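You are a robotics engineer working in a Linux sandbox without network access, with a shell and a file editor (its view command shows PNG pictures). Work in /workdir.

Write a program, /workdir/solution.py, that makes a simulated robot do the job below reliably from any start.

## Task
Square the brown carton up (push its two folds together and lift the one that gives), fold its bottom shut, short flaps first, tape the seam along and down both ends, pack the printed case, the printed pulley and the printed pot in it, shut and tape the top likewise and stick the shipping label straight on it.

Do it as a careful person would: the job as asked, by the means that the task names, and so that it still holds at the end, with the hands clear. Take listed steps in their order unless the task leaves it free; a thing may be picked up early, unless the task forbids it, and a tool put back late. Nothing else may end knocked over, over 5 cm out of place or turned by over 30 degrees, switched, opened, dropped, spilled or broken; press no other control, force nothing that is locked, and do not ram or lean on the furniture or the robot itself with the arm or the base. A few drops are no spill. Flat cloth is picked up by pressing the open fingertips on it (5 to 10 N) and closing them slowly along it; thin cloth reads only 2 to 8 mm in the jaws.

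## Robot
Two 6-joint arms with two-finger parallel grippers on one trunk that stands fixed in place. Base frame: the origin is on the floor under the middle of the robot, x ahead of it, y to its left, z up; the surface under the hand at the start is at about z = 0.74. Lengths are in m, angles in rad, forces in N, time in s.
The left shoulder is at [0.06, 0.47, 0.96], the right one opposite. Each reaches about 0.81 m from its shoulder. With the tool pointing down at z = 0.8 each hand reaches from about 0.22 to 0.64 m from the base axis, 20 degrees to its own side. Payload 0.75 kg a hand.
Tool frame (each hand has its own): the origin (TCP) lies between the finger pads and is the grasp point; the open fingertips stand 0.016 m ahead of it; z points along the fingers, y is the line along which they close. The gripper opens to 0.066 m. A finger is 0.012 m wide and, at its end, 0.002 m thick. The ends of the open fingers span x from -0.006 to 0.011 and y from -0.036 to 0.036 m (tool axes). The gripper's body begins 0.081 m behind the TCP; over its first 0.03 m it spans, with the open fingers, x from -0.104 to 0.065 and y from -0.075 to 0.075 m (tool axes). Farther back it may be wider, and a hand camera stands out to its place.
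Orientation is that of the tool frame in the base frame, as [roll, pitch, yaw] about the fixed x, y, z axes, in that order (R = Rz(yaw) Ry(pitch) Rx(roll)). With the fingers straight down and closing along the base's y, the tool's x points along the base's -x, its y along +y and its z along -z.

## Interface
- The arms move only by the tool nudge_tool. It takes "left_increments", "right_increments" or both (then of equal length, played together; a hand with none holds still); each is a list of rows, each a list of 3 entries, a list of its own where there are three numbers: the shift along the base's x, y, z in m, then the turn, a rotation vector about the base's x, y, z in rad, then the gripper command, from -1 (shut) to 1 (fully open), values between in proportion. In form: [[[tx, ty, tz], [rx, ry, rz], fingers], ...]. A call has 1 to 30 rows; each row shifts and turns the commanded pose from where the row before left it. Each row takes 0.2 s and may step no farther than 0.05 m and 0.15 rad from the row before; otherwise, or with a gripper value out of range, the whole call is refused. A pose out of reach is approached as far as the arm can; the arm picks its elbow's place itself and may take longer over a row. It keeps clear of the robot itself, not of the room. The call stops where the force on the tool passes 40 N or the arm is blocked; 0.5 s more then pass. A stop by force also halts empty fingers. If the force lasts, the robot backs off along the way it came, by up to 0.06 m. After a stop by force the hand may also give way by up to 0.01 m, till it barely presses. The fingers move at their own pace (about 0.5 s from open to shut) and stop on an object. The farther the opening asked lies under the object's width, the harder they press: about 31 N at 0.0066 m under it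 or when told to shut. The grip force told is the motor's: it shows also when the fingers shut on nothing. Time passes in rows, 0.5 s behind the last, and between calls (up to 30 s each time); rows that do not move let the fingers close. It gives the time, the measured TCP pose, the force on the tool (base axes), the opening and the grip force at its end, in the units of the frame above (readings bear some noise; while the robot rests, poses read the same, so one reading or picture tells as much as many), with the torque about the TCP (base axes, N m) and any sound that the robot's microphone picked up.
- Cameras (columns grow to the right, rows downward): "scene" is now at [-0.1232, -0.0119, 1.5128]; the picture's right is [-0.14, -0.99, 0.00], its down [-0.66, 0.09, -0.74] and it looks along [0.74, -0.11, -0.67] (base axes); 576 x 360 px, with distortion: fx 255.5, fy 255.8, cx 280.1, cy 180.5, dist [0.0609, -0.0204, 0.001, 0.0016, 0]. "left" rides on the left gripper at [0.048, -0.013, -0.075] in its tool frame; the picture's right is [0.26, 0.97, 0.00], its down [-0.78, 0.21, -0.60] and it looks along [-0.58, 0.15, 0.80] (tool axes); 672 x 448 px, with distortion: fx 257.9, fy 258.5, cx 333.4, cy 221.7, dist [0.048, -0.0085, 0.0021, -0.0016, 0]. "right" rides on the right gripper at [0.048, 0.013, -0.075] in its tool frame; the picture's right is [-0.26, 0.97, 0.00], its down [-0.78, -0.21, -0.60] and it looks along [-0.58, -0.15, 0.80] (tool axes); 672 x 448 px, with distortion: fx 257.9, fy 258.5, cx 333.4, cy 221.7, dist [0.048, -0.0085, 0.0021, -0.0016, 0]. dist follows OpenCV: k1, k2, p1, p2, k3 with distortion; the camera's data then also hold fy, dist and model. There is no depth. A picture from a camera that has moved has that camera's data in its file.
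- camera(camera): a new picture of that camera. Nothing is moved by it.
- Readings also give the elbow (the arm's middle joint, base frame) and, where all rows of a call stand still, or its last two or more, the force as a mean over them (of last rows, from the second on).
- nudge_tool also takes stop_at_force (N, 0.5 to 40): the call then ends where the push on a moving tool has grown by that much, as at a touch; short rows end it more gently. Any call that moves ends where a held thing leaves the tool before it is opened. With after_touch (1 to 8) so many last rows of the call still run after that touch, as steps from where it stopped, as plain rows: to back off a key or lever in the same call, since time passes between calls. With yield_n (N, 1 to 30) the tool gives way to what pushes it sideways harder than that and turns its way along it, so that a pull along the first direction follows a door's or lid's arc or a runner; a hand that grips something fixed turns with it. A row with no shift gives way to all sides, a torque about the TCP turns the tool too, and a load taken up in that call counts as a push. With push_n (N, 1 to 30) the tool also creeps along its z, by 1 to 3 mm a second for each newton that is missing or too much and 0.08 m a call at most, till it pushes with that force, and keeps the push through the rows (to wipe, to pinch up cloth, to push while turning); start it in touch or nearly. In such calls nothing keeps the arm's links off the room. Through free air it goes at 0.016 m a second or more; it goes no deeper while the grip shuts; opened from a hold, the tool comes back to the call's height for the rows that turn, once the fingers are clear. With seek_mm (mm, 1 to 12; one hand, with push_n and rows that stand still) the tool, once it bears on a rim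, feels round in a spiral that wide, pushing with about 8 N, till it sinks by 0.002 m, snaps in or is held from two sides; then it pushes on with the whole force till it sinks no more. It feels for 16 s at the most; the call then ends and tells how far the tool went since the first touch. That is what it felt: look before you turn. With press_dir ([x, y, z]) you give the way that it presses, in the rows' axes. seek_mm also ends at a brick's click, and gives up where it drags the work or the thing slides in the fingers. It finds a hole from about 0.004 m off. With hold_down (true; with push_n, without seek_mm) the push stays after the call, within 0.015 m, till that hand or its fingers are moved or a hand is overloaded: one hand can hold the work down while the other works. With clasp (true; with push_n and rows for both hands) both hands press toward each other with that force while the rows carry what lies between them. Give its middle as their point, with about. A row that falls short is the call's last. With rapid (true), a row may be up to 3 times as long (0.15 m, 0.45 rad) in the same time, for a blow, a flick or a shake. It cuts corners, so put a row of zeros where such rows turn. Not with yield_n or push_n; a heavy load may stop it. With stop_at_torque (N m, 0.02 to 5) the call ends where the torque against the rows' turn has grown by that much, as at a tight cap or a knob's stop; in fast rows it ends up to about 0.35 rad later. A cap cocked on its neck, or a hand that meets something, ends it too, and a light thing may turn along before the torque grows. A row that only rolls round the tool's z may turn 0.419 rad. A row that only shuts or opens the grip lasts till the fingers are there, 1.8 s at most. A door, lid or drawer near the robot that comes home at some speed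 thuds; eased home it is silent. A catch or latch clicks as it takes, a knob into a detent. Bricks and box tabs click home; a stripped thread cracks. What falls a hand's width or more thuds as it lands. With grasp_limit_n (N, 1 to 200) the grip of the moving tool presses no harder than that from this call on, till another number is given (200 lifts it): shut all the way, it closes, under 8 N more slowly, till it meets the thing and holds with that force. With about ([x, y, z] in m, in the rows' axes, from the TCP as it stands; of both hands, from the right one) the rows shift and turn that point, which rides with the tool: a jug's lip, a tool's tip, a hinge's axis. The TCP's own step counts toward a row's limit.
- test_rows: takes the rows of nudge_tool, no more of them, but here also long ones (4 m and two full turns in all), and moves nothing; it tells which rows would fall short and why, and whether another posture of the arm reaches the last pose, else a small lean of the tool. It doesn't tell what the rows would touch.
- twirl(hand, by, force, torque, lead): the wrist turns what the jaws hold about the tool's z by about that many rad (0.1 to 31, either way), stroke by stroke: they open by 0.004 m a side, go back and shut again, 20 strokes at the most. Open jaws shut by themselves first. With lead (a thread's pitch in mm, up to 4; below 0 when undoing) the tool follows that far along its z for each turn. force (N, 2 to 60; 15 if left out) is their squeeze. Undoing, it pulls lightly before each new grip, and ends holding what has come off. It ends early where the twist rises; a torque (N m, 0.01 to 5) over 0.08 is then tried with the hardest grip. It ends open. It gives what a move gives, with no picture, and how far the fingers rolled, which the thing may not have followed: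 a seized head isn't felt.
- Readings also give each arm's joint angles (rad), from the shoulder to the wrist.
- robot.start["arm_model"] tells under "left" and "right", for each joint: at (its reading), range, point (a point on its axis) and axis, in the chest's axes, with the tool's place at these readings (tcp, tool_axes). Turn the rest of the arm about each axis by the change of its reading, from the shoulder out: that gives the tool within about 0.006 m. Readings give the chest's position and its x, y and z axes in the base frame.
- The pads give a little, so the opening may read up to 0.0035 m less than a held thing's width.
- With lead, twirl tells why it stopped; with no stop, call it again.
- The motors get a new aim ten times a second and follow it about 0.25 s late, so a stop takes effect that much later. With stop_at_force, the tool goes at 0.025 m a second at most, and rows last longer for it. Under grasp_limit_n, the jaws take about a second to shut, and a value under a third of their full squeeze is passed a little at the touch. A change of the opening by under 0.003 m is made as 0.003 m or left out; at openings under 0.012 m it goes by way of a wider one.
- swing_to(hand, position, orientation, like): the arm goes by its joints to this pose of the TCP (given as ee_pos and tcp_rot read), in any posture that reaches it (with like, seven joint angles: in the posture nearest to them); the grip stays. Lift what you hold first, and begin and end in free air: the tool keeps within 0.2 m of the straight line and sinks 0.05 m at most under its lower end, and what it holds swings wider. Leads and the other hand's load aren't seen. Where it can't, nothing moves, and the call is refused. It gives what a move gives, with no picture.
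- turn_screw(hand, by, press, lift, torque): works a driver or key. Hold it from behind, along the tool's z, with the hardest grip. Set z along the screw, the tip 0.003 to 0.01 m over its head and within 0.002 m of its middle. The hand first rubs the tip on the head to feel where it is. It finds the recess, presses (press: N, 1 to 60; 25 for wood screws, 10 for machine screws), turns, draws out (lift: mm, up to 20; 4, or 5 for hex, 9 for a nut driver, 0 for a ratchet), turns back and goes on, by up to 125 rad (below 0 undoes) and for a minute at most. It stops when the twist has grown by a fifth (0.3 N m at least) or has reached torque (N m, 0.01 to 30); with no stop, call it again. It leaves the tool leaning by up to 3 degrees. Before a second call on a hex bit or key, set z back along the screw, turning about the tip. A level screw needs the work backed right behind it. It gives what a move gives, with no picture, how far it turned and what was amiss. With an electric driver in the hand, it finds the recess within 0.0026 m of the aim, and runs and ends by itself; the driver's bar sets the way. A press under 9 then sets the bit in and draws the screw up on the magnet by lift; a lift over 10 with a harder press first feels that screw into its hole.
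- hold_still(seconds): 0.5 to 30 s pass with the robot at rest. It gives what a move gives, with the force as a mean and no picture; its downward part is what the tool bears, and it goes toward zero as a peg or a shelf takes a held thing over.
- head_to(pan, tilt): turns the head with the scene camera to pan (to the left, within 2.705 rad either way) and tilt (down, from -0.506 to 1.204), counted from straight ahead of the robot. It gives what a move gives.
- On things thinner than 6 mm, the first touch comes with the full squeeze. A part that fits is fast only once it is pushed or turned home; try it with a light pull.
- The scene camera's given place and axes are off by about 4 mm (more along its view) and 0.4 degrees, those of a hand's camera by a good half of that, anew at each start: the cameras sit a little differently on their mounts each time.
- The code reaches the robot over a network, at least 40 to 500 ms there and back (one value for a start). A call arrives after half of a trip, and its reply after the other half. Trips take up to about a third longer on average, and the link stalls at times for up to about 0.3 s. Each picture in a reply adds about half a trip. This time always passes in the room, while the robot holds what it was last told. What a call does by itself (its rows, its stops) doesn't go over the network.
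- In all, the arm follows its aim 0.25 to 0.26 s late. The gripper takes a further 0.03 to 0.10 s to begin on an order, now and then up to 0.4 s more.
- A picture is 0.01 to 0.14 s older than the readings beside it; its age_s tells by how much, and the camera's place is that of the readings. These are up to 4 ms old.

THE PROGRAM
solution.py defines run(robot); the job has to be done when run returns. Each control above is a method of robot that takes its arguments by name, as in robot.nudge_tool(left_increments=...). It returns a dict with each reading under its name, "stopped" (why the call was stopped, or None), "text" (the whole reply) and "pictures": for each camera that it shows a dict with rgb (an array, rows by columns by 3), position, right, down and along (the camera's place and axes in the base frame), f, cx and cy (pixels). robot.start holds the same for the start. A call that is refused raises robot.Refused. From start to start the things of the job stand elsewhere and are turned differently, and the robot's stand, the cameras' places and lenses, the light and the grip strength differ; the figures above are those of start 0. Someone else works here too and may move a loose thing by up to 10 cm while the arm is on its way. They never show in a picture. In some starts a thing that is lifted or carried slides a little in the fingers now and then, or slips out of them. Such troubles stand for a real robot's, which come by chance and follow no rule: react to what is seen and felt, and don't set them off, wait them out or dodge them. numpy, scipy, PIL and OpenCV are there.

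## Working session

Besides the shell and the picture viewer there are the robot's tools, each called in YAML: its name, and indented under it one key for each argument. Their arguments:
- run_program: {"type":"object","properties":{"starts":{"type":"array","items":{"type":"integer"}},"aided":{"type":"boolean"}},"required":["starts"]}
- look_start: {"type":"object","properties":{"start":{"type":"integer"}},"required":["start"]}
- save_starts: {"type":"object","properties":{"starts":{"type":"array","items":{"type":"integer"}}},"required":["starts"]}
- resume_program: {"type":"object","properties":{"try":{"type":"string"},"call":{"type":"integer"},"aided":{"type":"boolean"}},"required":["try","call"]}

Start 0 reads:
time_s: 0.0
left_ee_pos: [0.3183, 0.1559, 1.036]
left_tcp_rot: [3.133, -0.005, 3.141]
left_ft_force: [-0.2, 0.1, 0.1]
left_moment: [-0.01, 0.02, -0.04]
left_gripper_width: 0.0661
left_grasp_force: 0.0
left_joint angles: [0.883, 0.168, 0.0, 1.436, 0.0, 1.548, 0.881]
left_elbow: [0.1291, 0.3859, 1.2459]
right_ee_pos: [0.2605, -0.1275, 1.0752]
right_tcp_rot: [-3.131, -0.005, -3.14]
right_ft_force: [0.1, -1.2, -0.5]
right_moment: [0.0, 0.02, -0.01]
right_gripper_width: 0.0661
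right_grasp_force: 0.1
right_joint angles: [1.042, 0.14, 0.0, 1.346, 0.0, 1.67, 1.04]
right_elbow: [0.1111, -0.3831, 1.2489]
chest position: [0.0, -0.0, 0.96]
chest axes: [[1.0, 0.0, 0.0], [0.0, 1.0, 0.0], [0.0, 0.0, 1.0]]
head pan, tilt: [-0.141, 0.731]
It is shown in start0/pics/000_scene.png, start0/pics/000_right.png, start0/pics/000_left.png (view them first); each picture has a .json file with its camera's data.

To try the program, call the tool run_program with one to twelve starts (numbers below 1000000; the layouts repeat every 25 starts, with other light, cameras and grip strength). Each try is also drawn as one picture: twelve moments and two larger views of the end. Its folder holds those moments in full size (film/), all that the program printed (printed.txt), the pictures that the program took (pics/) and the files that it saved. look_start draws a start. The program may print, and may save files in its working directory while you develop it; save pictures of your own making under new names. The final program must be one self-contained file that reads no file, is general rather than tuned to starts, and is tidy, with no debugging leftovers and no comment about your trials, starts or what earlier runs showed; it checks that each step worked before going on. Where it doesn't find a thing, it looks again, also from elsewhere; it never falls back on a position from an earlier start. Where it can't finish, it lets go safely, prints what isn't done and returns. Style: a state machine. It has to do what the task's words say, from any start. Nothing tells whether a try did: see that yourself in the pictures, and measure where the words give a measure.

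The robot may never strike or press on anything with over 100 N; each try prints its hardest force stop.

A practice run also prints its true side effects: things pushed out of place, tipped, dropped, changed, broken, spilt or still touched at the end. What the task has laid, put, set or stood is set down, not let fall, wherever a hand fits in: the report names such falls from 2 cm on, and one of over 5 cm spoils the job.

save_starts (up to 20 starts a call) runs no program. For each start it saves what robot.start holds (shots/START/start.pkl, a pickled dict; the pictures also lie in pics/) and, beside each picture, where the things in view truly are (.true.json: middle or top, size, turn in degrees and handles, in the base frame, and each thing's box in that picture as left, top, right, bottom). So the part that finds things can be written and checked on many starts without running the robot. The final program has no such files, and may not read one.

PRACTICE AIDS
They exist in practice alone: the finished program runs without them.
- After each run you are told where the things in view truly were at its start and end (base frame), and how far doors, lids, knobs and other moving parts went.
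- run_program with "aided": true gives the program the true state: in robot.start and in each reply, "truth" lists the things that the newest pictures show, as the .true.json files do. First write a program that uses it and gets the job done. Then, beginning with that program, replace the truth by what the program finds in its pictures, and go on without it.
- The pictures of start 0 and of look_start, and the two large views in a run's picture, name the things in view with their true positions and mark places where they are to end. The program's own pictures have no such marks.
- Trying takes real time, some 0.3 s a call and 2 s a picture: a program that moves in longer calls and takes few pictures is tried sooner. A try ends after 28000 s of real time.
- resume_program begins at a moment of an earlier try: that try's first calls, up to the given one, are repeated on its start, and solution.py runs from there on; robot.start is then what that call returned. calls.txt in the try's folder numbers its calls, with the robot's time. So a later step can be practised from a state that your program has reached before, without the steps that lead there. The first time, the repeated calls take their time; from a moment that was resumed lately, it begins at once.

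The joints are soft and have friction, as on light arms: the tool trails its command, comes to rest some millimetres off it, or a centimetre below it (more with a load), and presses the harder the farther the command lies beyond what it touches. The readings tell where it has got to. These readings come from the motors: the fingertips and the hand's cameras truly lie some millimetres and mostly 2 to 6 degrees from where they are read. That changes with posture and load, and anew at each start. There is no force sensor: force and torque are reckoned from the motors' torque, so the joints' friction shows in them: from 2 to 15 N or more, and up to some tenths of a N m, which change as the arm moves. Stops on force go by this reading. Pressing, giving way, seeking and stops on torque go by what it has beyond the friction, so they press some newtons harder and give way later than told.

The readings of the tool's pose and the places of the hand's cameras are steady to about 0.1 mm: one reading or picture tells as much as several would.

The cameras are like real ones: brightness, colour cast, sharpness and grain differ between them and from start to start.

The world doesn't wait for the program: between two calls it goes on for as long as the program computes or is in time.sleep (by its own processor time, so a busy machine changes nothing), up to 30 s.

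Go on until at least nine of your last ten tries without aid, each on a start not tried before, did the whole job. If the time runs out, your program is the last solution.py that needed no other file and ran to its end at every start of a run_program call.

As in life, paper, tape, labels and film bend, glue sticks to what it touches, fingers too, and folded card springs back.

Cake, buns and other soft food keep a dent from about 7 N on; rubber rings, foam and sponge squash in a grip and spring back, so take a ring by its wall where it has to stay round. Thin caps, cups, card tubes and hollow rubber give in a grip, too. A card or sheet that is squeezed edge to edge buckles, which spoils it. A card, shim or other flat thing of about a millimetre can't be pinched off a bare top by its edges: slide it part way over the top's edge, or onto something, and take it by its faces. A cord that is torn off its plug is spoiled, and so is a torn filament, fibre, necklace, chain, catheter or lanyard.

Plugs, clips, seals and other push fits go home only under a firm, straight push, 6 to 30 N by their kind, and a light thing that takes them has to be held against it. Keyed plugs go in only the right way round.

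```bash
cd /workdir; ls -laR . | head -50; nproc; free -g; python3 -c "import numpy, scipy, cv2, PIL; print(numpy.__version__, scipy.__version__, cv2.__version__, PIL.__version__)"; python3 --version
```

```text
.:
total 16
drwxr-xr-x  4 agent agent 4096 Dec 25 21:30 .
drwxr-xr-x 22 root  root  4096 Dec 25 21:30 ..
drwxr-xr-x  2 agent agent 4096 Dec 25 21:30 pics
drwxr-xr-x  3 agent agent 4096 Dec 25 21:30 start0

./pics:
total 8
drwxr-xr-x 2 agent agent 4096 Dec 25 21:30 .
drwxr-xr-x 4 agent agent 4096 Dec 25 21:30 ..

./start0:
total 12
drwxr-xr-x 3 agent agent 4096 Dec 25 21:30 .
drwxr-xr-x 4 agent agent 4096 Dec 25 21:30 ..
drwxr-xr-x 2 agent agent 4096 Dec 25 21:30 pics

./start0/pics:
total 1280
drwxr-xr-x 2 agent agent   4096 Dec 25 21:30 .
drwxr-xr-x 3 agent agent   4096 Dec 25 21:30 ..
-rw-r--r-- 1 agent agent    275 Jan  1  1970 000_left.json
-rw-r--r-- 1 agent agent 517615 Jan  1  1970 000_left.png
-rw-r--r-- 1 agent agent    278 Jan  1  1970 000_right.json
-rw-r--r-- 1 agent agent 440457 Jan  1  1970 000_right.png
-rw-r--r-- 1 agent agent    278 Jan  1  1970 000_scene.json
-rw-r--r-- 1 agent agent 324245 Jan  1  1970 000_scene.png
2
               total        used        free      shared  buff/cache   available
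Mem:               3           0           3           0           0           3
Swap:              0           0           0
2.3.5 1.16.1 4.12.0 12.3.0
Python 3.13.15
```

View /workdir/start0/pics/000_scene.png

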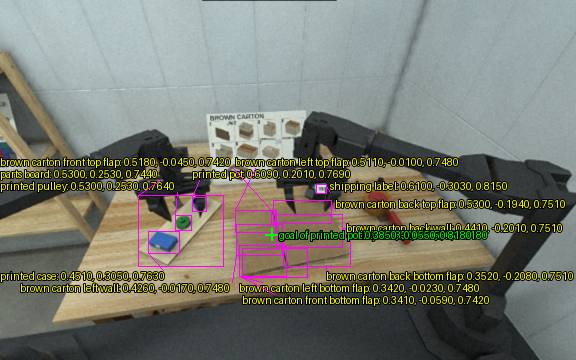

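View /workdir/start0/pics/000_right.png

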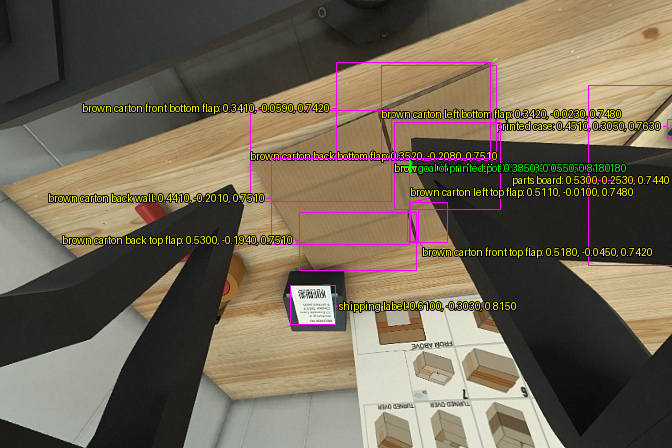

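View /workdir/start0/pics/000_left.png

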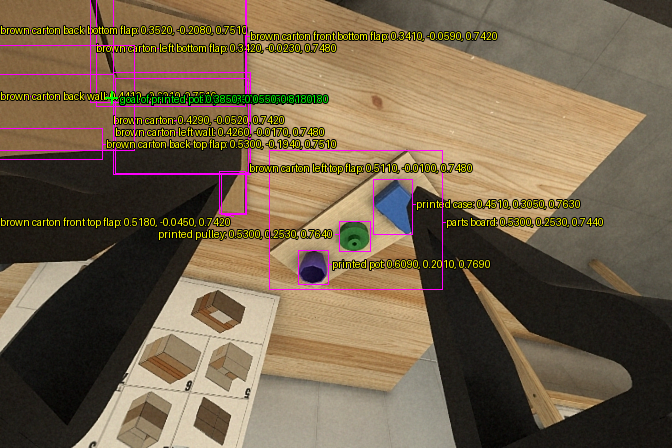

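save_starts:
  starts: [0,1,2,3,4,5,6,7,8,9,10,11]

```text
shots/0: start.pkl, pics/000_scene.true.json, pics/000_right.true.json, pics/000_left.true.json
shots/1: start.pkl, pics/000_scene.true.json, pics/000_right.true.json, pics/000_left.true.json
shots/2: start.pkl, pics/000_scene.true.json, pics/000_right.true.json, pics/000_left.true.json
shots/3: start.pkl, pics/000_scene.true.json, pics/000_right.true.json, pics/000_left.true.json
shots/4: start.pkl, pics/000_scene.true.json, pics/000_right.true.json, pics/000_left.true.json
shots/5: start.pkl, pics/000_scene.true.json, pics/000_right.true.json, pics/000_left.true.json
shots/6: start.pkl, pics/000_scene.true.json, pics/000_right.true.json, pics/000_left.true.json
shots/7: start.pkl, pics/000_scene.true.json, pics/000_right.true.json, pics/000_left.true.json
shots/8: start.pkl, pics/000_scene.true.json, pics/000_right.true.json, pics/000_left.true.json
shots/9: start.pkl, pics/000_scene.true.json, pics/000_right.true.json, pics/000_left.true.json
shots/10: start.pkl, pics/000_scene.true.json, pics/000_right.true.json, pics/000_left.true.json
shots/11: start.pkl, pics/000_scene.true.json, pics/000_right.true.json, pics/000_left.true.json
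```

```bash
cd /workdir; cat start0/pics/*.json; ls -R shots | head -40
```

```text
{"position": [0.2716, 0.1431, 1.1116], "right": [-0.2567, 0.9664, 0.0108], "down": [0.7788, 0.2002, 0.5944], "along": [0.5722, 0.161, -0.8041], "f": 257.9, "cx": 333.4, "cy": 221.7, "fy": 258.5, "dist": [0.048, -0.0085, 0.0021, -0.0016, 0], "model": "radial", "age_s": 0.044}{"position": [0.2134, -0.1142, 1.1498], "right": [0.2538, 0.9672, -0.0106], "down": [0.7794, -0.198, 0.5943], "along": [0.5727, -0.1591, -0.8042], "f": 257.9, "cx": 333.4, "cy": 221.7, "fy": 258.5, "dist": [0.048, -0.0085, 0.0021, -0.0016, 0], "model": "radial", "age_s": 0.041}{"position": [-0.1232, -0.0119, 1.5128], "right": [-0.1417, -0.9899, 0.0], "down": [-0.6605, 0.0945, -0.7449], "along": [0.7374, -0.1056, -0.6672], "f": 255.5, "cx": 280.1, "cy": 180.5, "fy": 255.8, "dist": [0.0609, -0.0204, 0.001, 0.0016, 0], "model": "radial", "age_s": 0.029}shots:
0
1
10
11
2
3
4
5
6
7
8
9

shots/0:
pics
start.pkl

shots/0/pics:
000_left.json
000_left.png
000_left.true.json
000_right.json
000_right.png
000_right.true.json
000_scene.json
000_scene.png
000_scene.true.json

shots/1:
pics
start.pkl

shots/1/pics:
000_left.json
000_left.png
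000_left.true.json
000_right.json
000_right.png
000_right.true.json
```

```bash
cd /workdir; python3 -c "
import json,pickle
for c in ['scene','left','right']:
    d=json.load(open(f'shots/0/pics/000_{c}.true.json'))
    print(c)
    print(json.dumps(d) if not isinstance(d,list) else '\n'.join(json.dumps(x) for x in d))
s=pickle.load(open('shots/0/start.pkl','rb'))
for k,v in s.items():
    if k=='pictures':
        for c,p in v.items(): print(c,{a:(b if a!='rgb' else b.shape) for a,b in p.items()})
    else: print(k,':',v)
"
python3 -c "
from PIL import Image
im=Image.open('shots/0/pics/000_scene.png'); im.resize((1728,1080),Image.LANCZOS).save('/tmp/a.png')
im=Image.open('shots/0/pics/000_right.png'); im.rotate(180).resize((1344,896),Image.LANCZOS).save('/tmp/b.png')
im=Image.open('shots/0/pics/000_left.png'); im.rotate(180).resize((1344,896),Image.LANCZOS).save('/tmp/c.png')
"
```

```text
scene
{"time_s": 0.0, "things": [{"name": "brown carton", "centre": [0.429, -0.052, 0.742], "size": [0.22, 0.101, 0.004], "yaw": -85.0, "tilt": 0, "foot_top_z": [0.74, 0.743]}, {"name": "printed case", "centre": [0.451, 0.305, 0.763], "size": [0.081, 0.053, 0.028], "yaw": -118.0, "tilt": 0, "foot_top_z": [0.749, 0.777], "box": [148, 231, 179, 253]}, {"name": "brown carton inside", "top": [0.385, -0.055, 0.818], "size": [0.208, 0.138], "yaw": -85.0}, {"name": "printed pulley", "centre": [0.53, 0.253, 0.764], "size": [0.052, 0.052, 0.03], "yaw": -124.0, "tilt": 0, "foot_top_z": [0.749, 0.779], "box": [175, 215, 191, 230]}, {"name": "printed pot", "centre": [0.609, 0.201, 0.769], "size": [0.054, 0.053, 0.04], "yaw": -124.0, "tilt": 0, "foot_top_z": [0.749, 0.789], "box": [192, 197, 206, 211]}, {"name": "shipping label", "centre": [0.61, -0.303, 0.815], "size": [0.076, 0.114, 0.0], "yaw":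 -103.0, "tilt": 0, "foot_top_z": [0.814, 0.816], "box": [316, 184, 326, 193]}, {"name": "brown carton left bottom flap", "centre": [0.342, -0.023, 0.748], "handles": [[0.314, -0.05, 0.749]], "moves": "turns", "axis": [0.08, -1.0, 0.03], "pivot": [0.38, -0.02, 0.748], "now": 0.0, "shut_open": [90.0, 0.0], "box": [239, 245, 286, 276]}, {"name": "brown carton back bottom flap", "centre": [0.352, -0.208, 0.751], "handles": [[0.326, -0.246, 0.751]], "moves": "turns", "axis": [0.08, -1.0, 0.0], "pivot": [0.391, -0.205, 0.751], "now": 0.0, "shut_open": [90.0, 0.0], "box": [283, 235, 350, 266]}, {"name": "brown carton left wall", "centre": [0.426, -0.017, 0.748], "moves": "turns", "axis": [-1.0, -0.08, 0.0], "pivot": [0.432, -0.091, 0.749], "now": 2.0, "shut_open": [90.0, 0.0], "box": [236, 224, 282, 255]}, {"name": "brown carton front bottom flap", "centre": [0.341, -0.059, 0.742], "handles": [[0.308, -0.026, 0.742]], "moves": "turns", "axis": [-0.08, 1.0, 0.0], "pivot": [0.379, -0.056, 0.742], "now": 0.0, "shut_open": [90.0, 0.0], "box": [242, 248, 307, 277]}, {"name": "parts board", "centre": [0.53, 0.253, 0.744], "size": [0.13, 0.3, 0.009], "yaw": -124.0, "tilt": 0, "foot_top_z": [0.74, 0.749], "box": [138, 195, 223, 266]}, {"name": "brown carton back wall", "centre": [0.441, -0.201, 0.751], "moves": "turns", "axis": [-1.0, -0.08, 0.0], "pivot": [0.45, -0.311, 0.749], "now": 178.0, "shut_open": [90.0, 0.0], "box": [276, 214, 342, 247]}, {"name": "brown carton left top flap", "centre": [0.511, -0.01, 0.748], "handles": [[0.541, -0.008, 0.748]], "moves": "turns", "axis": [-0.08, 1.0, -0.03], "pivot": [0.473, -0.013, 0.748], "now": 0.0, "shut_open": [90.0, 0.0], "box": [235, 210, 275, 232]}, {"name": "brown carton front top flap", "centre": [0.518, -0.045, 0.742], "handles": [[0.547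, -0.042, 0.742]], "moves": "turns", "axis": [0.08, -1.0, 0.0], "pivot": [0.48, -0.048, 0.742], "now": 0.0, "shut_open": [90.0, 0.0], "box": [271, 210, 276, 224]}, {"name": "brown carton back top flap", "centre": [0.53, -0.194, 0.751], "handles": [[0.559, -0.192, 0.751]], "moves": "turns", "axis": [-0.08, 1.0, 0.0], "pivot": [0.492, -0.197, 0.751], "now": 0.0, "shut_open": [90.0, 0.0], "box": [273, 200, 331, 223]}]}
left
{"time_s": 0.0, "things": [{"name": "brown carton", "centre": [0.429, -0.052, 0.742], "size": [0.22, 0.101, 0.004], "yaw": -85.0, "tilt": 0, "foot_top_z": [0.74, 0.743], "box": [113, 72, 250, 174]}, {"name": "printed case", "centre": [0.451, 0.305, 0.763], "size": [0.081, 0.053, 0.028], "yaw": -118.0, "tilt": 0, "foot_top_z": [0.749, 0.777], "box": [373, 179, 412, 234]}, {"name": "brown carton inside", "top": [0.385, -0.055, 0.818], "size": [0.208, 0.138], "yaw": -85.0}, {"name": "printed pulley", "centre": [0.53, 0.253, 0.764], "size": [0.052, 0.052, 0.03], "yaw": -124.0, "tilt": 0, "foot_top_z": [0.749, 0.779], "box": [339, 221, 370, 251]}, {"name": "printed pot", "centre": [0.609, 0.201, 0.769], "size": [0.054, 0.053, 0.04], "yaw": -124.0, "tilt": 0, "foot_top_z": [0.749, 0.789], "box": [298, 250, 328, 284]}, {"name": "shipping label", "centre": [0.61, -0.303, 0.815], "size": [0.076, 0.114, 0.0], "yaw": -103.0, "tilt": 0, "foot_top_z": [0.814, 0.816]}, {"name": "brown carton left bottom flap", "centre": [0.342, -0.023, 0.748], "handles": [[0.314, -0.05, 0.749]], "moves": "turns", "axis": [0.08, -1.0, 0.03], "pivot": [0.38, -0.02, 0.748], "now": 0.0, "shut_open": [90.0, 0.0], "box": [96, -5, 245, 106]}, {"name": "brown carton back bottom flap", "centre": [0.352, -0.208, 0.751], "handles": [[0.326, -0.246, 0.751]], "moves": "turns", "axis": [0.08, -1.0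, 0.0], "pivot": [0.391, -0.205, 0.751], "now": 0.0, "shut_open": [90.0, 0.0], "box": [-19, -12, 113, 74]}, {"name": "brown carton left wall", "centre": [0.426, -0.017, 0.748], "moves": "turns", "axis": [-1.0, -0.08, 0.0], "pivot": [0.432, -0.091, 0.749], "now": 2.0, "shut_open": [90.0, 0.0], "box": [115, 78, 248, 173]}, {"name": "brown carton front bottom flap", "centre": [0.341, -0.059, 0.742], "handles": [[0.308, -0.026, 0.742]], "moves": "turns", "axis": [-0.08, 1.0, 0.0], "pivot": [0.379, -0.056, 0.742], "now": 0.0, "shut_open": [90.0, 0.0], "box": [90, -10, 246, 102]}, {"name": "parts board", "centre": [0.53, 0.253, 0.744], "size": [0.13, 0.3, 0.009], "yaw": -124.0, "tilt": 0, "foot_top_z": [0.74, 0.749], "box": [269, 150, 442, 289]}, {"name": "brown carton back wall", "centre": [0.441, -0.201, 0.751], "moves": "turns", "axis": [-1.0, -0.08, 0.0], "pivot": [0.45, -0.311, 0.749], "now": 178.0, "shut_open": [90.0, 0.0], "box": [-19, 45, 134, 150]}, {"name": "brown carton left top flap", "centre": [0.511, -0.01, 0.748], "handles": [[0.541, -0.008, 0.748]], "moves": "turns", "axis": [-0.08, 1.0, -0.03], "pivot": [0.473, -0.013, 0.748], "now": 0.0, "shut_open": [90.0, 0.0], "box": [219, 171, 245, 213]}, {"name": "brown carton front top flap", "centre": [0.518, -0.045, 0.742], "handles": [[0.547, -0.042, 0.742]], "moves": "turns", "axis": [0.08, -1.0, 0.0], "pivot": [0.48, -0.048, 0.742], "now": 0.0, "shut_open": [90.0, 0.0], "box": [221, 173, 246, 214]}, {"name": "brown carton back top flap", "centre": [0.53, -0.194, 0.751], "handles": [[0.559, -0.192, 0.751]], "moves": "turns", "axis": [-0.08, 1.0, 0.0], "pivot": [0.492, -0.197, 0.751], "now": 0.0, "shut_open": [90.0, 0.0], "box": [-17, 128, 102, 159]}]}
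right
{"time_s": 0.0, "things": [{"name": "brown carton", "centre": [0.429, -0.052, 0.742], "size": [0.22, 0.101, 0.004], "yaw": -85.0, "tilt": 0, "foot_top_z": [0.74, 0.743]}, {"name": "printed case", "centre": [0.451, 0.305, 0.763], "size": [0.081, 0.053, 0.028], "yaw": -118.0, "tilt": 0, "foot_top_z": [0.749, 0.777], "box": [667, 119, 680, 138]}, {"name": "brown carton inside", "top": [0.385, -0.055, 0.818], "size": [0.208, 0.138], "yaw": -85.0}, {"name": "printed pulley", "centre": [0.53, 0.253, 0.764], "size": [0.052, 0.052, 0.03], "yaw": -124.0, "tilt": 0, "foot_top_z": [0.749, 0.779]}, {"name": "printed pot", "centre": [0.609, 0.201, 0.769], "size": [0.054, 0.053, 0.04], "yaw": -124.0, "tilt": 0, "foot_top_z": [0.749, 0.789]}, {"name": "shipping label", "centre": [0.61, -0.303, 0.815], "size": [0.076, 0.114, 0.0], "yaw": -103.0, "tilt": 0, "foot_top_z": [0.814, 0.816], "box": [290, 285, 335, 324]}, {"name": "brown carton left bottom flap", "centre": [0.342, -0.023, 0.748], "handles": [[0.314, -0.05, 0.749]], "moves": "turns", "axis": [0.08, -1.0, 0.03], "pivot": [0.38, -0.02, 0.748], "now": 0.0, "shut_open": [90.0, 0.0], "box": [381, 65, 496, 160]}, {"name": "brown carton back bottom flap", "centre": [0.352, -0.208, 0.751], "handles": [[0.326, -0.246, 0.751]], "moves": "turns", "axis": [0.08, -1.0, 0.0], "pivot": [0.391, -0.205, 0.751], "now": 0.0, "shut_open": [90.0, 0.0], "box": [250, 110, 391, 201]}, {"name": "brown carton left wall", "centre": [0.426, -0.017, 0.748], "moves": "turns", "axis": [-1.0, -0.08, 0.0], "pivot": [0.432, -0.091, 0.749], "now": 2.0, "shut_open": [90.0, 0.0], "box": [394, 122, 500, 209]}, {"name": "brown carton front bottom flap", "centre": [0.341, -0.059, 0.742], "handles": [[0.308, -0.026, 0.742]], "moves": "turns", "axis": [-0.08, 1.0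, 0.0], "pivot": [0.379, -0.056, 0.742], "now": 0.0, "shut_open": [90.0, 0.0], "box": [336, 62, 490, 158]}, {"name": "parts board", "centre": [0.53, 0.253, 0.744], "size": [0.13, 0.3, 0.009], "yaw": -124.0, "tilt": 0, "foot_top_z": [0.74, 0.749], "box": [588, 85, 680, 265]}, {"name": "brown carton back wall", "centre": [0.441, -0.201, 0.751], "moves": "turns", "axis": [-1.0, -0.08, 0.0], "pivot": [0.45, -0.311, 0.749], "now": 178.0, "shut_open": [90.0, 0.0], "box": [271, 158, 409, 244]}, {"name": "brown carton left top flap", "centre": [0.511, -0.01, 0.748], "handles": [[0.541, -0.008, 0.748]], "moves": "turns", "axis": [-0.08, 1.0, -0.03], "pivot": [0.473, -0.013, 0.748], "now": 0.0, "shut_open": [90.0, 0.0], "box": [410, 202, 447, 242]}, {"name": "brown carton front top flap", "centre": [0.518, -0.045, 0.742], "handles": [[0.547, -0.042, 0.742]], "moves": "turns", "axis": [0.08, -1.0, 0.0], "pivot": [0.48, -0.048, 0.742], "now": 0.0, "shut_open": [90.0, 0.0], "box": [407, 209, 418, 241]}, {"name": "brown carton back top flap", "centre": [0.53, -0.194, 0.751], "handles": [[0.559, -0.192, 0.751]], "moves": "turns", "axis": [-0.08, 1.0, 0.0], "pivot": [0.492, -0.197, 0.751], "now": 0.0, "shut_open": [90.0, 0.0], "box": [299, 212, 416, 270]}]}
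stopped : None
text : time_s: 0.0
left_ee_pos: [0.3183, 0.1559, 1.036]
left_tcp_rot: [3.133, -0.005, 3.141]
left_ft_force: [-0.2, 0.1, 0.1]
left_moment: [-0.01, 0.02, -0.04]
left_gripper_width: 0.0661
left_grasp_force: 0.0
left_joint angles: [0.883, 0.168, 0.0, 1.436, 0.0, 1.548, 0.881]
left_elbow: [0.1291, 0.3859, 1.2459]
right_ee_pos: [0.2605, -0.1275, 1.0752]
right_tcp_rot: [-3.131, -0.005, -3.14]
right_ft_force: [0.1, -1.2, -0.5]
right_moment: [0.0, 0.02, -0.01]
right_gripper_width: 0.0661
right_grasp_force: 0.1
right_joint angles: [1.042, 0.14, 0.0, 1.346, 0.0, 1.67, 1.04]
right_elbow: [0.1111, -0.3831, 1.2489]
chest position: [0.0, -0.0, 0.96]
chest axes: [[1.0, 0.0, 0.0], [0.0, 1.0, 0.0], [0.0, 0.0, 1.0]]
head pan, tilt: [-0.141, 0.731]
time_s : 0.0
left_ee_pos : [0.3183, 0.1559, 1.036]
left_tcp_rot : [3.133, -0.005, 3.141]
left_ft_force : [-0.2, 0.1, 0.1]
left_moment : [-0.01, 0.02, -0.04]
left_gripper_width : 0.0661
left_grasp_force : 0.0
left_joint angles : [0.883, 0.168, 0.0, 1.436, 0.0, 1.548, 0.881]
left_elbow : [0.1291, 0.3859, 1.2459]
right_ee_pos : [0.2605, -0.1275, 1.0752]
right_tcp_rot : [-3.131, -0.005, -3.14]
right_ft_force : [0.1, -1.2, -0.5]
right_moment : [0.0, 0.02, -0.01]
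right_gripper_width : 0.0661
right_grasp_force : 0.1
right_joint angles : [1.042, 0.14, 0.0, 1.346, 0.0, 1.67, 1.04]
right_elbow : [0.1111, -0.3831, 1.2489]
chest position : [0.0, -0.0, 0.96]
chest axes : [[1.0, 0.0, 0.0], [0.0, 1.0, 0.0], [0.0, 0.0, 1.0]]
head pan, tilt : [-0.141, 0.731]
scene {'position': array([-0.1232, -0.0119,  1.5128]), 'right': array([-0.1417, -0.9899,  0.    ]), 'down': array([-0.6605,  0.0945, -0.7449]), 'along': array([ 0.7374, -0.1056, -0.6672]), 'f': 255.5, 'cx': 280.1, 'cy': 180.5, 'fy': 255.8, 'dist': array([ 0.0609, -0.0204,  0.001 ,  0.0016,  0.    ]), 'model': 'radial', 'age_s': 0.029, 'rgb': (360, 576, 3)}
right {'position': array([ 0.2134, -0.1142,  1.1498]), 'right': array([ 0.2538,  0.9672, -0.0106]), 'down': array([ 0.7794, -0.198 ,  0.5943]), 'along': array([ 0.5727, -0.1591, -0.8042]), 'f': 257.9, 'cx': 333.4, 'cy': 221.7, 'fy': 258.5, 'dist': array([ 0.048 , -0.0085,  0.0021, -0.0016,  0.    ]), 'model': 'radial', 'age_s': 0.041, 'rgb': (448, 672, 3)}
left {'position': array([0.2716, 0.1431, 1.1116]), 'right': array([-0.2567,  0.9664,  0.0108]), 'down': array([0.7788, 0.2002, 0.5944]), 'along': array([ 0.5722,  0.161 , -0.8041]), 'f': 257.9, 'cx': 333.4, 'cy': 221.7, 'fy': 258.5, 'dist': array([ 0.048 , -0.0085,  0.0021, -0.0016,  0.    ]), 'model': 'radial', 'age_s': 0.044, 'rgb': (448, 672, 3)}
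arm_model : {'left': {'at': [0.88279, 0.16773, 0.0, 1.43641, -0.00052, 1.54793, 0.88122], 'range': [[-3.05433, 3.05433], [-1.81514, 1.22173], [0.0, 0.0], [0.03491, 3.10669], [-3.05433, 3.05433], [-1.8326, 2.19911], [-3.05433, 3.05433]], 'point': [[0.06, 0.47, -0.0481], [0.06, 0.47, 0.0], [0.06, 0.47, 0.0], [0.1291, 0.386, 0.2859], [0.256, 0.2315, 0.2792], [0.3195, 0.1543, 0.2758], [0.3188, 0.1552, 0.1711]], 'axis': [[0.0, 0.0, -1.0], [0.7725, 0.635, 0.0], [0.0, 0.0, 0.0], [0.7725, 0.635, 0.0], [-0.6346, 0.7721, 0.0334], [0.7725, 0.635, 0.0005], [0.0063, -0.0084, 0.9999]], 'slides': [False, False, False, False, False, False, False], 'tcp': [0.3183, 0.156, 0.0761], 'tool_axes': [[-1.0, 0.0007, 0.0055], [0.0008, 1.0, 0.0084], [-0.0055, 0.0084, -1.0]]}, 'right': {'at': [1.04161, 0.13893, 0.0, 1.34478, -0.00017, 1.67028, 1.03987], 'range': [[-3.05433, 3.05433], [-1.81514, 1.22173], [0.0, 0.0], [0.03491, 3.10669], [-3.05433, 3.05433], [-1.8326, 2.19911], [-3.05433, 3.05433]], 'point': [[0.06, -0.47, -0.048], [0.06, -0.47, 0.0], [0.06, -0.47, 0.0], [0.1108, -0.3832, 0.2889], [0.2113, -0.2112, 0.3062], [0.2616, -0.1252, 0.3149], [0.261, -0.1264, 0.2102]], 'axis': [[0.0, 0.0, 1.0], [-0.8632, 0.5048, 0.0], [0.0, 0.0, 0.0], [-0.8632, 0.5048, 0.0], [0.5029, 0.86, 0.0869], [-0.8632, 0.5048, -0.0002], [-0.0062, -0.0109, -0.9999]], 'slides': [False, False, False, False, False, False, False], 'tcp': [0.2605, -0.1274, 0.1152], 'tool_axes': [[-1.0, -0.0009, 0.0054], [-0.001, 0.9999, -0.0109], [-0.0054, -0.0109, -0.9999]]}}
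```

View /tmp/a.png

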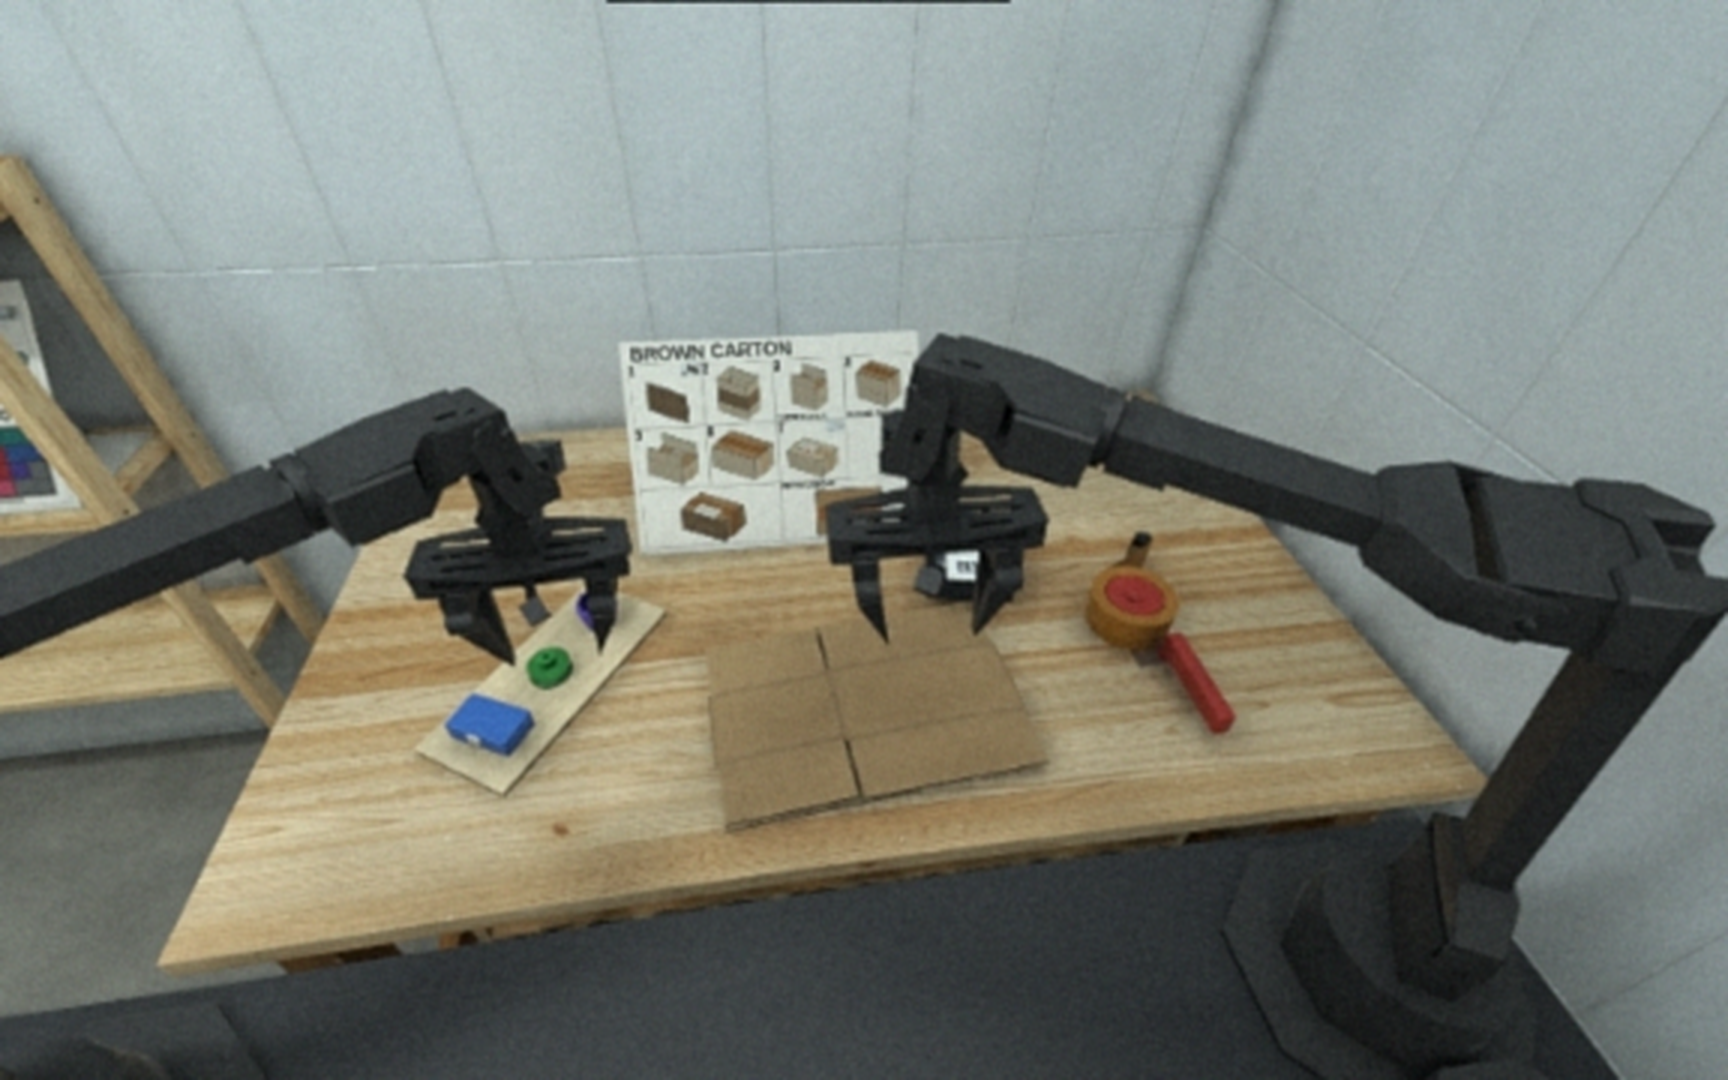

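View /tmp/b.png

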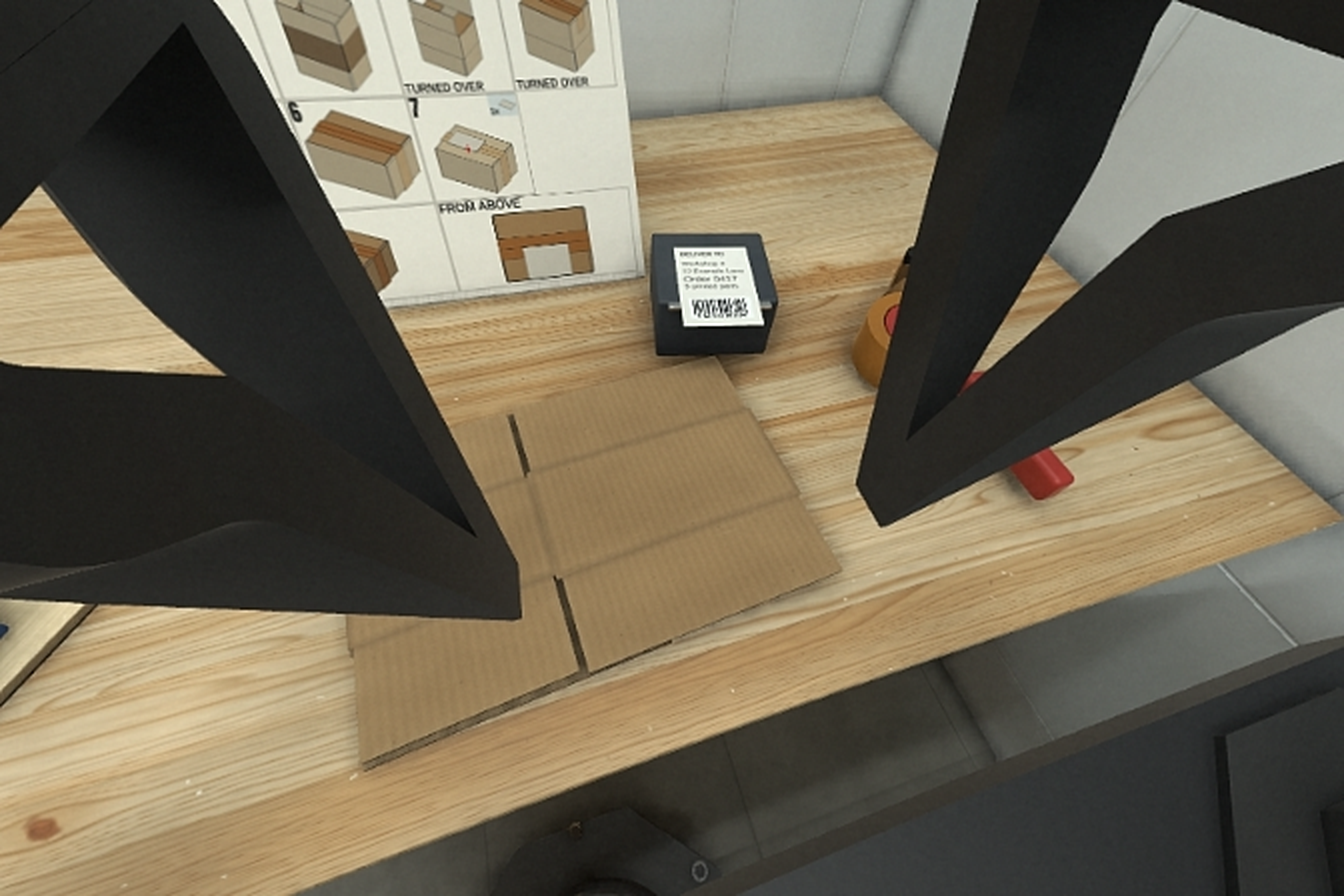

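save_starts:
  starts: [12,13,14,15,16,17,18,19,20,21,22,23,24]

```text
shots/12: start.pkl, pics/000_scene.true.json, pics/000_right.true.json, pics/000_left.true.json
shots/13: start.pkl, pics/000_scene.true.json, pics/000_right.true.json, pics/000_left.true.json
shots/14: start.pkl, pics/000_scene.true.json, pics/000_right.true.json, pics/000_left.true.json
shots/15: start.pkl, pics/000_scene.true.json, pics/000_right.true.json, pics/000_left.true.json
shots/16: start.pkl, pics/000_scene.true.json, pics/000_right.true.json, pics/000_left.true.json
shots/17: start.pkl, pics/000_scene.true.json, pics/000_right.true.json, pics/000_left.true.json
shots/18: start.pkl, pics/000_scene.true.json, pics/000_right.true.json, pics/000_left.true.json
shots/19: start.pkl, pics/000_scene.true.json, pics/000_right.true.json, pics/000_left.true.json
shots/20: start.pkl, pics/000_scene.true.json, pics/000_right.true.json, pics/000_left.true.json
shots/21: start.pkl, pics/000_scene.true.json, pics/000_right.true.json, pics/000_left.true.json
shots/22: start.pkl, pics/000_scene.true.json, pics/000_right.true.json, pics/000_left.true.json
shots/23: start.pkl, pics/000_scene.true.json, pics/000_right.true.json, pics/000_left.true.json
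shots/24: start.pkl, pics/000_scene.true.json, pics/000_right.true.json, pics/000_left.true.json
```

```bash
cd /workdir; python3 -c "
import json,pickle
for i in range(25):
    T={}
    for c in ['scene','left','right']:
        d=json.load(open(f'shots/{i}/pics/000_{c}.true.json'))
        for t in d['things']: T[t['name']]=t
    print(i, [k for k in T if not k.startswith('brown')])
    for k in T:
        if k.startswith('brown carton ') and 'inside' not in k: continue
        t=T[k]; print('    ',k,t.get('centre',t.get('top')),t.get('size'),t.get('yaw'))
" | head -120
python3 -c "
from PIL import Image
W=Image.new('RGB',(576*3,360*4))
for i in range(12):
    W.paste(Image.open(f'/workdir/shots/{i}/pics/000_scene.png'),(576*(i%3),360*(i//3)))
W.save('/tmp/a.png')
"
```

```text
0 ['printed case', 'printed pulley', 'printed pot', 'shipping label', 'parts board']
     brown carton [0.429, -0.052, 0.742] [0.22, 0.101, 0.004] -85.0
     printed case [0.451, 0.305, 0.763] [0.081, 0.053, 0.028] -118.0
     brown carton inside [0.385, -0.055, 0.818] [0.208, 0.138] -85.0
     printed pulley [0.53, 0.253, 0.764] [0.052, 0.052, 0.03] -124.0
     printed pot [0.609, 0.201, 0.769] [0.054, 0.053, 0.04] -124.0
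     shipping label [0.61, -0.303, 0.815] [0.076, 0.114, 0.0] -103.0
     parts board [0.53, 0.253, 0.744] [0.13, 0.3, 0.009] -124.0
1 ['printed case', 'printed pulley', 'printed pot', 'shipping label', 'parts board']
     brown carton [0.452, -0.015, 0.742] [0.22, 0.101, 0.004] -88.0
     printed case [0.542, 0.395, 0.763] [0.081, 0.053, 0.028] -153.0
     brown carton inside [0.407, -0.016, 0.818] [0.208, 0.138] -88.0
     printed pulley [0.576, 0.306, 0.764] [0.052, 0.052, 0.03] -159.0
     printed pot [0.609, 0.218, 0.769] [0.054, 0.053, 0.04] -159.0
     shipping label [0.654, -0.294, 0.815] [0.076, 0.114, 0.0] -97.0
     parts board [0.576, 0.306, 0.744] [0.13, 0.3, 0.009] -159.0
2 ['printed case', 'printed pulley', 'printed pot', 'shipping label', 'parts board', 'red tape gun']
     brown carton [0.49, 0.021, 0.742] [0.22, 0.101, 0.004] -107.0
     printed case [0.532, 0.338, 0.763] [0.081, 0.053, 0.028] -109.0
     brown carton inside [0.448, 0.034, 0.818] [0.208, 0.138] -107.0
     printed pulley [0.618, 0.297, 0.764] [0.052, 0.052, 0.03] -115.0
     printed pot [0.704, 0.256, 0.769] [0.054, 0.053, 0.04] -115.0
     shipping label [0.664, -0.221, 0.815] [0.076, 0.114, 0.0] -66.0
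     parts board [0.618, 0.297, 0.744] [0.13, 0.3, 0.009] -115.0
     red tape gun [0.465, -0.415, 0.769] [0.307, 0.125, 0.058] 0.0
3 ['printed case', 'printed pulley', 'printed pot', 'shipping label', 'parts board', 'label feeder']
     brown carton [0.469, 0.002, 0.742] [0.22, 0.101, 0.004] -108.0
     printed case [0.505, 0.244, 0.763] [0.081, 0.053, 0.028] 46.0
     brown carton inside [0.426, 0.015, 0.818] [0.208, 0.138] -108.0
     printed pulley [0.444, 0.317, 0.764] [0.052, 0.052, 0.03] 40.0
     printed pot [0.383, 0.389, 0.769] [0.054, 0.053, 0.04] 40.0
     shipping label [0.625, -0.279, 0.815] [0.076, 0.114, 0.0] -83.0
     parts board [0.444, 0.317, 0.744] [0.13, 0.3, 0.009] 40.0
     label feeder [0.651, -0.276, 0.777] [0.12, 0.118, 0.075] -83.0
4 ['printed case', 'printed pulley', 'printed pot', 'shipping label', 'parts board', 'label feeder']
     brown carton [0.431, -0.067, 0.742] [0.22, 0.101, 0.004] -106.0
     printed case [0.461, 0.16, 0.763] [0.081, 0.053, 0.028] -84.0
     brown carton inside [0.388, -0.055, 0.818] [0.208, 0.138] -106.0
     printed pulley [0.556, 0.16, 0.764] [0.052, 0.052, 0.03] -90.0
     printed pot [0.651, 0.16, 0.769] [0.054, 0.053, 0.04] -90.0
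     shipping label [0.61, -0.289, 0.815] [0.076, 0.114, 0.0] -94.0
     parts board [0.556, 0.16, 0.744] [0.13, 0.3, 0.009] -90.0
     label feeder [0.636, -0.291, 0.777] [0.12, 0.118, 0.075] -94.0
5 ['printed case', 'printed pulley', 'printed pot', 'shipping label', 'label feeder', 'parts board']
     brown carton [0.377, 0.071, 0.742] [0.22, 0.101, 0.004] -113.0
     printed case [0.564, 0.456, 0.763] [0.081, 0.053, 0.028] 137.0
     brown carton inside [0.335, 0.088, 0.818] [0.208, 0.138] -113.0
     printed pulley [0.493, 0.394, 0.764] [0.052, 0.052, 0.03] 131.0
     printed pot [0.422, 0.331, 0.769] [0.054, 0.053, 0.04] 131.0
     shipping label [0.565, -0.132, 0.815] [0.076, 0.114, 0.0] -97.0
     label feeder [0.591, -0.136, 0.777] [0.12, 0.118, 0.075] -97.0
     parts board [0.493, 0.394, 0.744] [0.13, 0.3, 0.009] 131.0
6 ['printed case', 'printed pulley', 'printed pot', 'shipping label', 'parts board', 'label feeder']
     brown carton [0.372, -0.018, 0.742] [0.22, 0.101, 0.004] 6.0
     printed case [0.364, 0.386, 0.763] [0.081, 0.053, 0.028] -105.0
     brown carton inside [0.377, -0.062, 0.818] [0.208, 0.138] 6.0
     printed pulley [0.452, 0.352, 0.764] [0.052, 0.052, 0.03] -111.0
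     printed pot [0.541, 0.318, 0.769] [0.054, 0.053, 0.04] -111.0
     shipping label [0.616, -0.233, 0.815] [0.076, 0.114, 0.0] -81.0
     parts board [0.452, 0.352, 0.744] [0.13, 0.3, 0.009] -111.0
     label feeder [0.642, -0.228, 0.777] [0.12, 0.118, 0.075] -81.0
7 ['printed case', 'printed pulley', 'printed pot', 'shipping label']
     printed case [0.617, 0.389, 0.763] [0.081, 0.053, 0.028] 178.0
     brown carton inside [0.419, -0.081, 0.818] [0.208, 0.138] -96.0
     printed pulley [0.604, 0.295, 0.764] [0.052, 0.052, 0.03] 172.0
     printed pot [0.591, 0.201, 0.769] [0.054, 0.053, 0.04] 172.0
     shipping label [0.611, -0.298, 0.815] [0.076, 0.114, 0.0] -94.0
8 ['printed case', 'printed pulley', 'printed pot', 'shipping label', 'parts board', 'label feeder']
     brown carton [0.448, -0.029, 0.742] [0.22, 0.101, 0.004] -89.0
     printed case [0.431, 0.183, 0.763] [0.081, 0.053, 0.028] -50.0
     brown carton inside [0.403, -0.03, 0.818] [0.208, 0.138] -89.0
     printed pulley [0.51, 0.236, 0.764] [0.052, 0.052, 0.03] -56.0
     printed pot [0.589, 0.288, 0.769] [0.054, 0.053, 0.04] -56.0
     shipping label [0.626, -0.307, 0.815] [0.076, 0.114, 0.0] -112.0
     parts board [0.51, 0.236, 0.744] [0.13, 0.3, 0.009] -56.0
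     label feeder [0.65, -0.317, 0.777] [0.12, 0.118, 0.075] -112.0
9 ['printed case', 'printed pulley', 'printed pot', 'shipping label', 'parts board']
     brown carton [0.394, -0.103, 0.742] [0.22, 0.101, 0.004] -89.0
     printed case [0.413, 0.246, 0.763] [0.081, 0.053, 0.028] -13.0
     brown carton inside [0.35, -0.104, 0.818] [0.208, 0.138] -89.0
     printed pulley [0.444, 0.335, 0.764] [0.052, 0.052, 0.03] -19.0
     printed pot [0.474, 0.425, 0.769] [0.054, 0.053, 0.04] -19.0
     shipping label [0.663, -0.28, 0.815] [0.076, 0.114, 0.0] -104.0
     parts board [0.444, 0.335, 0.744] [0.13, 0.3, 0.009] -19.0
10 ['printed case', 'printed pulley', 'printed pot', 'shipping label', 'parts board']
     brown carton [0.49, -0.045, 0.742] [0.22, 0.101, 0.004] -98.0
     printed case [0.5, 0.238, 0.763] [0.081, 0.053, 0.028] 17.0
     brown carton inside [0.446, -0.039, 0.818] [0.208, 0.138] -98.0
     printed pulley [0.482, 0.331, 0.764] [0.052, 0.052, 0.03] 11.0
     printed pot [0.463, 0.424, 0.769] [0.054, 0.053, 0.04] 11.0
     shipping label [0.656, -0.229, 0.815] [0.076, 0.114, 0.0] -115.0
     parts board [0.482, 0.331, 0.744] [0.13, 0.3, 0.009] 11.0
11 ['printed case', 'printed pulley', 'printed pot', 'shipping label', 'parts board', 'label feeder']
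     brown carton [0.369, -0.047, 0.742] [0.22, 0.101, 0.004] -83.0
     printed case [0.399, 0.246, 0.763] [0.081, 0.053, 0.028] -71.0
     brown carton inside [0.325, -0.052, 0.818] [0.208, 0.138] -83.0
     printed pulley [0.491, 0.268, 0.764] [0.052, 0.052, 0.03] -77.0
     printed pot [0.583, 0.29, 0.769] [0.054, 0.053, 0.04] -77.0
     shipping label [0.557, -0.312, 0.815] [0.076, 0.114, 0.0] -107.0
     parts board [0.491, 0.268, 0.744] [0.13, 0.3, 0.009] -77.0
     label feeder [0.582, -0.319, 0.777] [0.12, 0.118, 0.075] -107.0
12 ['printed case', 'printed pulley', 'printed pot', 'shipping label', 'label feeder', 'parts board', 'red tape gun']
     printed case [0.42, 0.242, 0.763] [0.081, 0.053, 0.028] -52.0
     brown carton inside [0.43, -0.074, 0.818] [0.208, 0.138] -115.0
     printed pulley [0.5, 0.291, 0.764] [0.052, 0.052, 0.03] -58.0
     printed pot [0.581, 0.341, 0.769] [0.054, 0.053, 0.04] -58.0
     shipping label [0.598, -0.322, 0.815] [0.076, 0.114, 0.0] -92.0
     label feeder [0.624, -0.323, 0.777] [0.12, 0.118, 0.075] -92.0
     parts board [0.5, 0.291, 0.744] [0.13, 0.3, 0.009] -58.0
     red tape gun [0.427, -0.513, 0.769] [0.307, 0.125, 0.058] 1.0
13 ['printed case', 'printed pulley', 'printed pot', 'shipping label', 'parts board']
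     brown carton [0.439, -0.042, 0.742] [0.22, 0.101, 0.004] -91.0
     printed case [0.345, 0.264, 0.763] [0.081, 0.053, 0.028] -98.0
     brown carton inside [0.394, -0.041, 0.818] [0.208, 0.138] -91.0
     printed pulley [0.437, 0.24, 0.764] [0.052, 0.052, 0.03] -104.0
     printed pot [0.529, 0.216, 0.769] [0.054, 0.053, 0.04] -105.0
     shipping label [0.614, -0.248, 0.815] [0.076, 0.114, 0.0] -102.0
     parts board [0.437, 0.24, 0.744] [0.13, 0.3, 0.009] -105.0
14 ['printed case', 'printed pulley', 'printed pot', 'shipping label', 'parts board', 'red tape gun']
     brown carton [0.499, 0.014, 0.742] [0.22, 0.101, 0.004] -101.0
```

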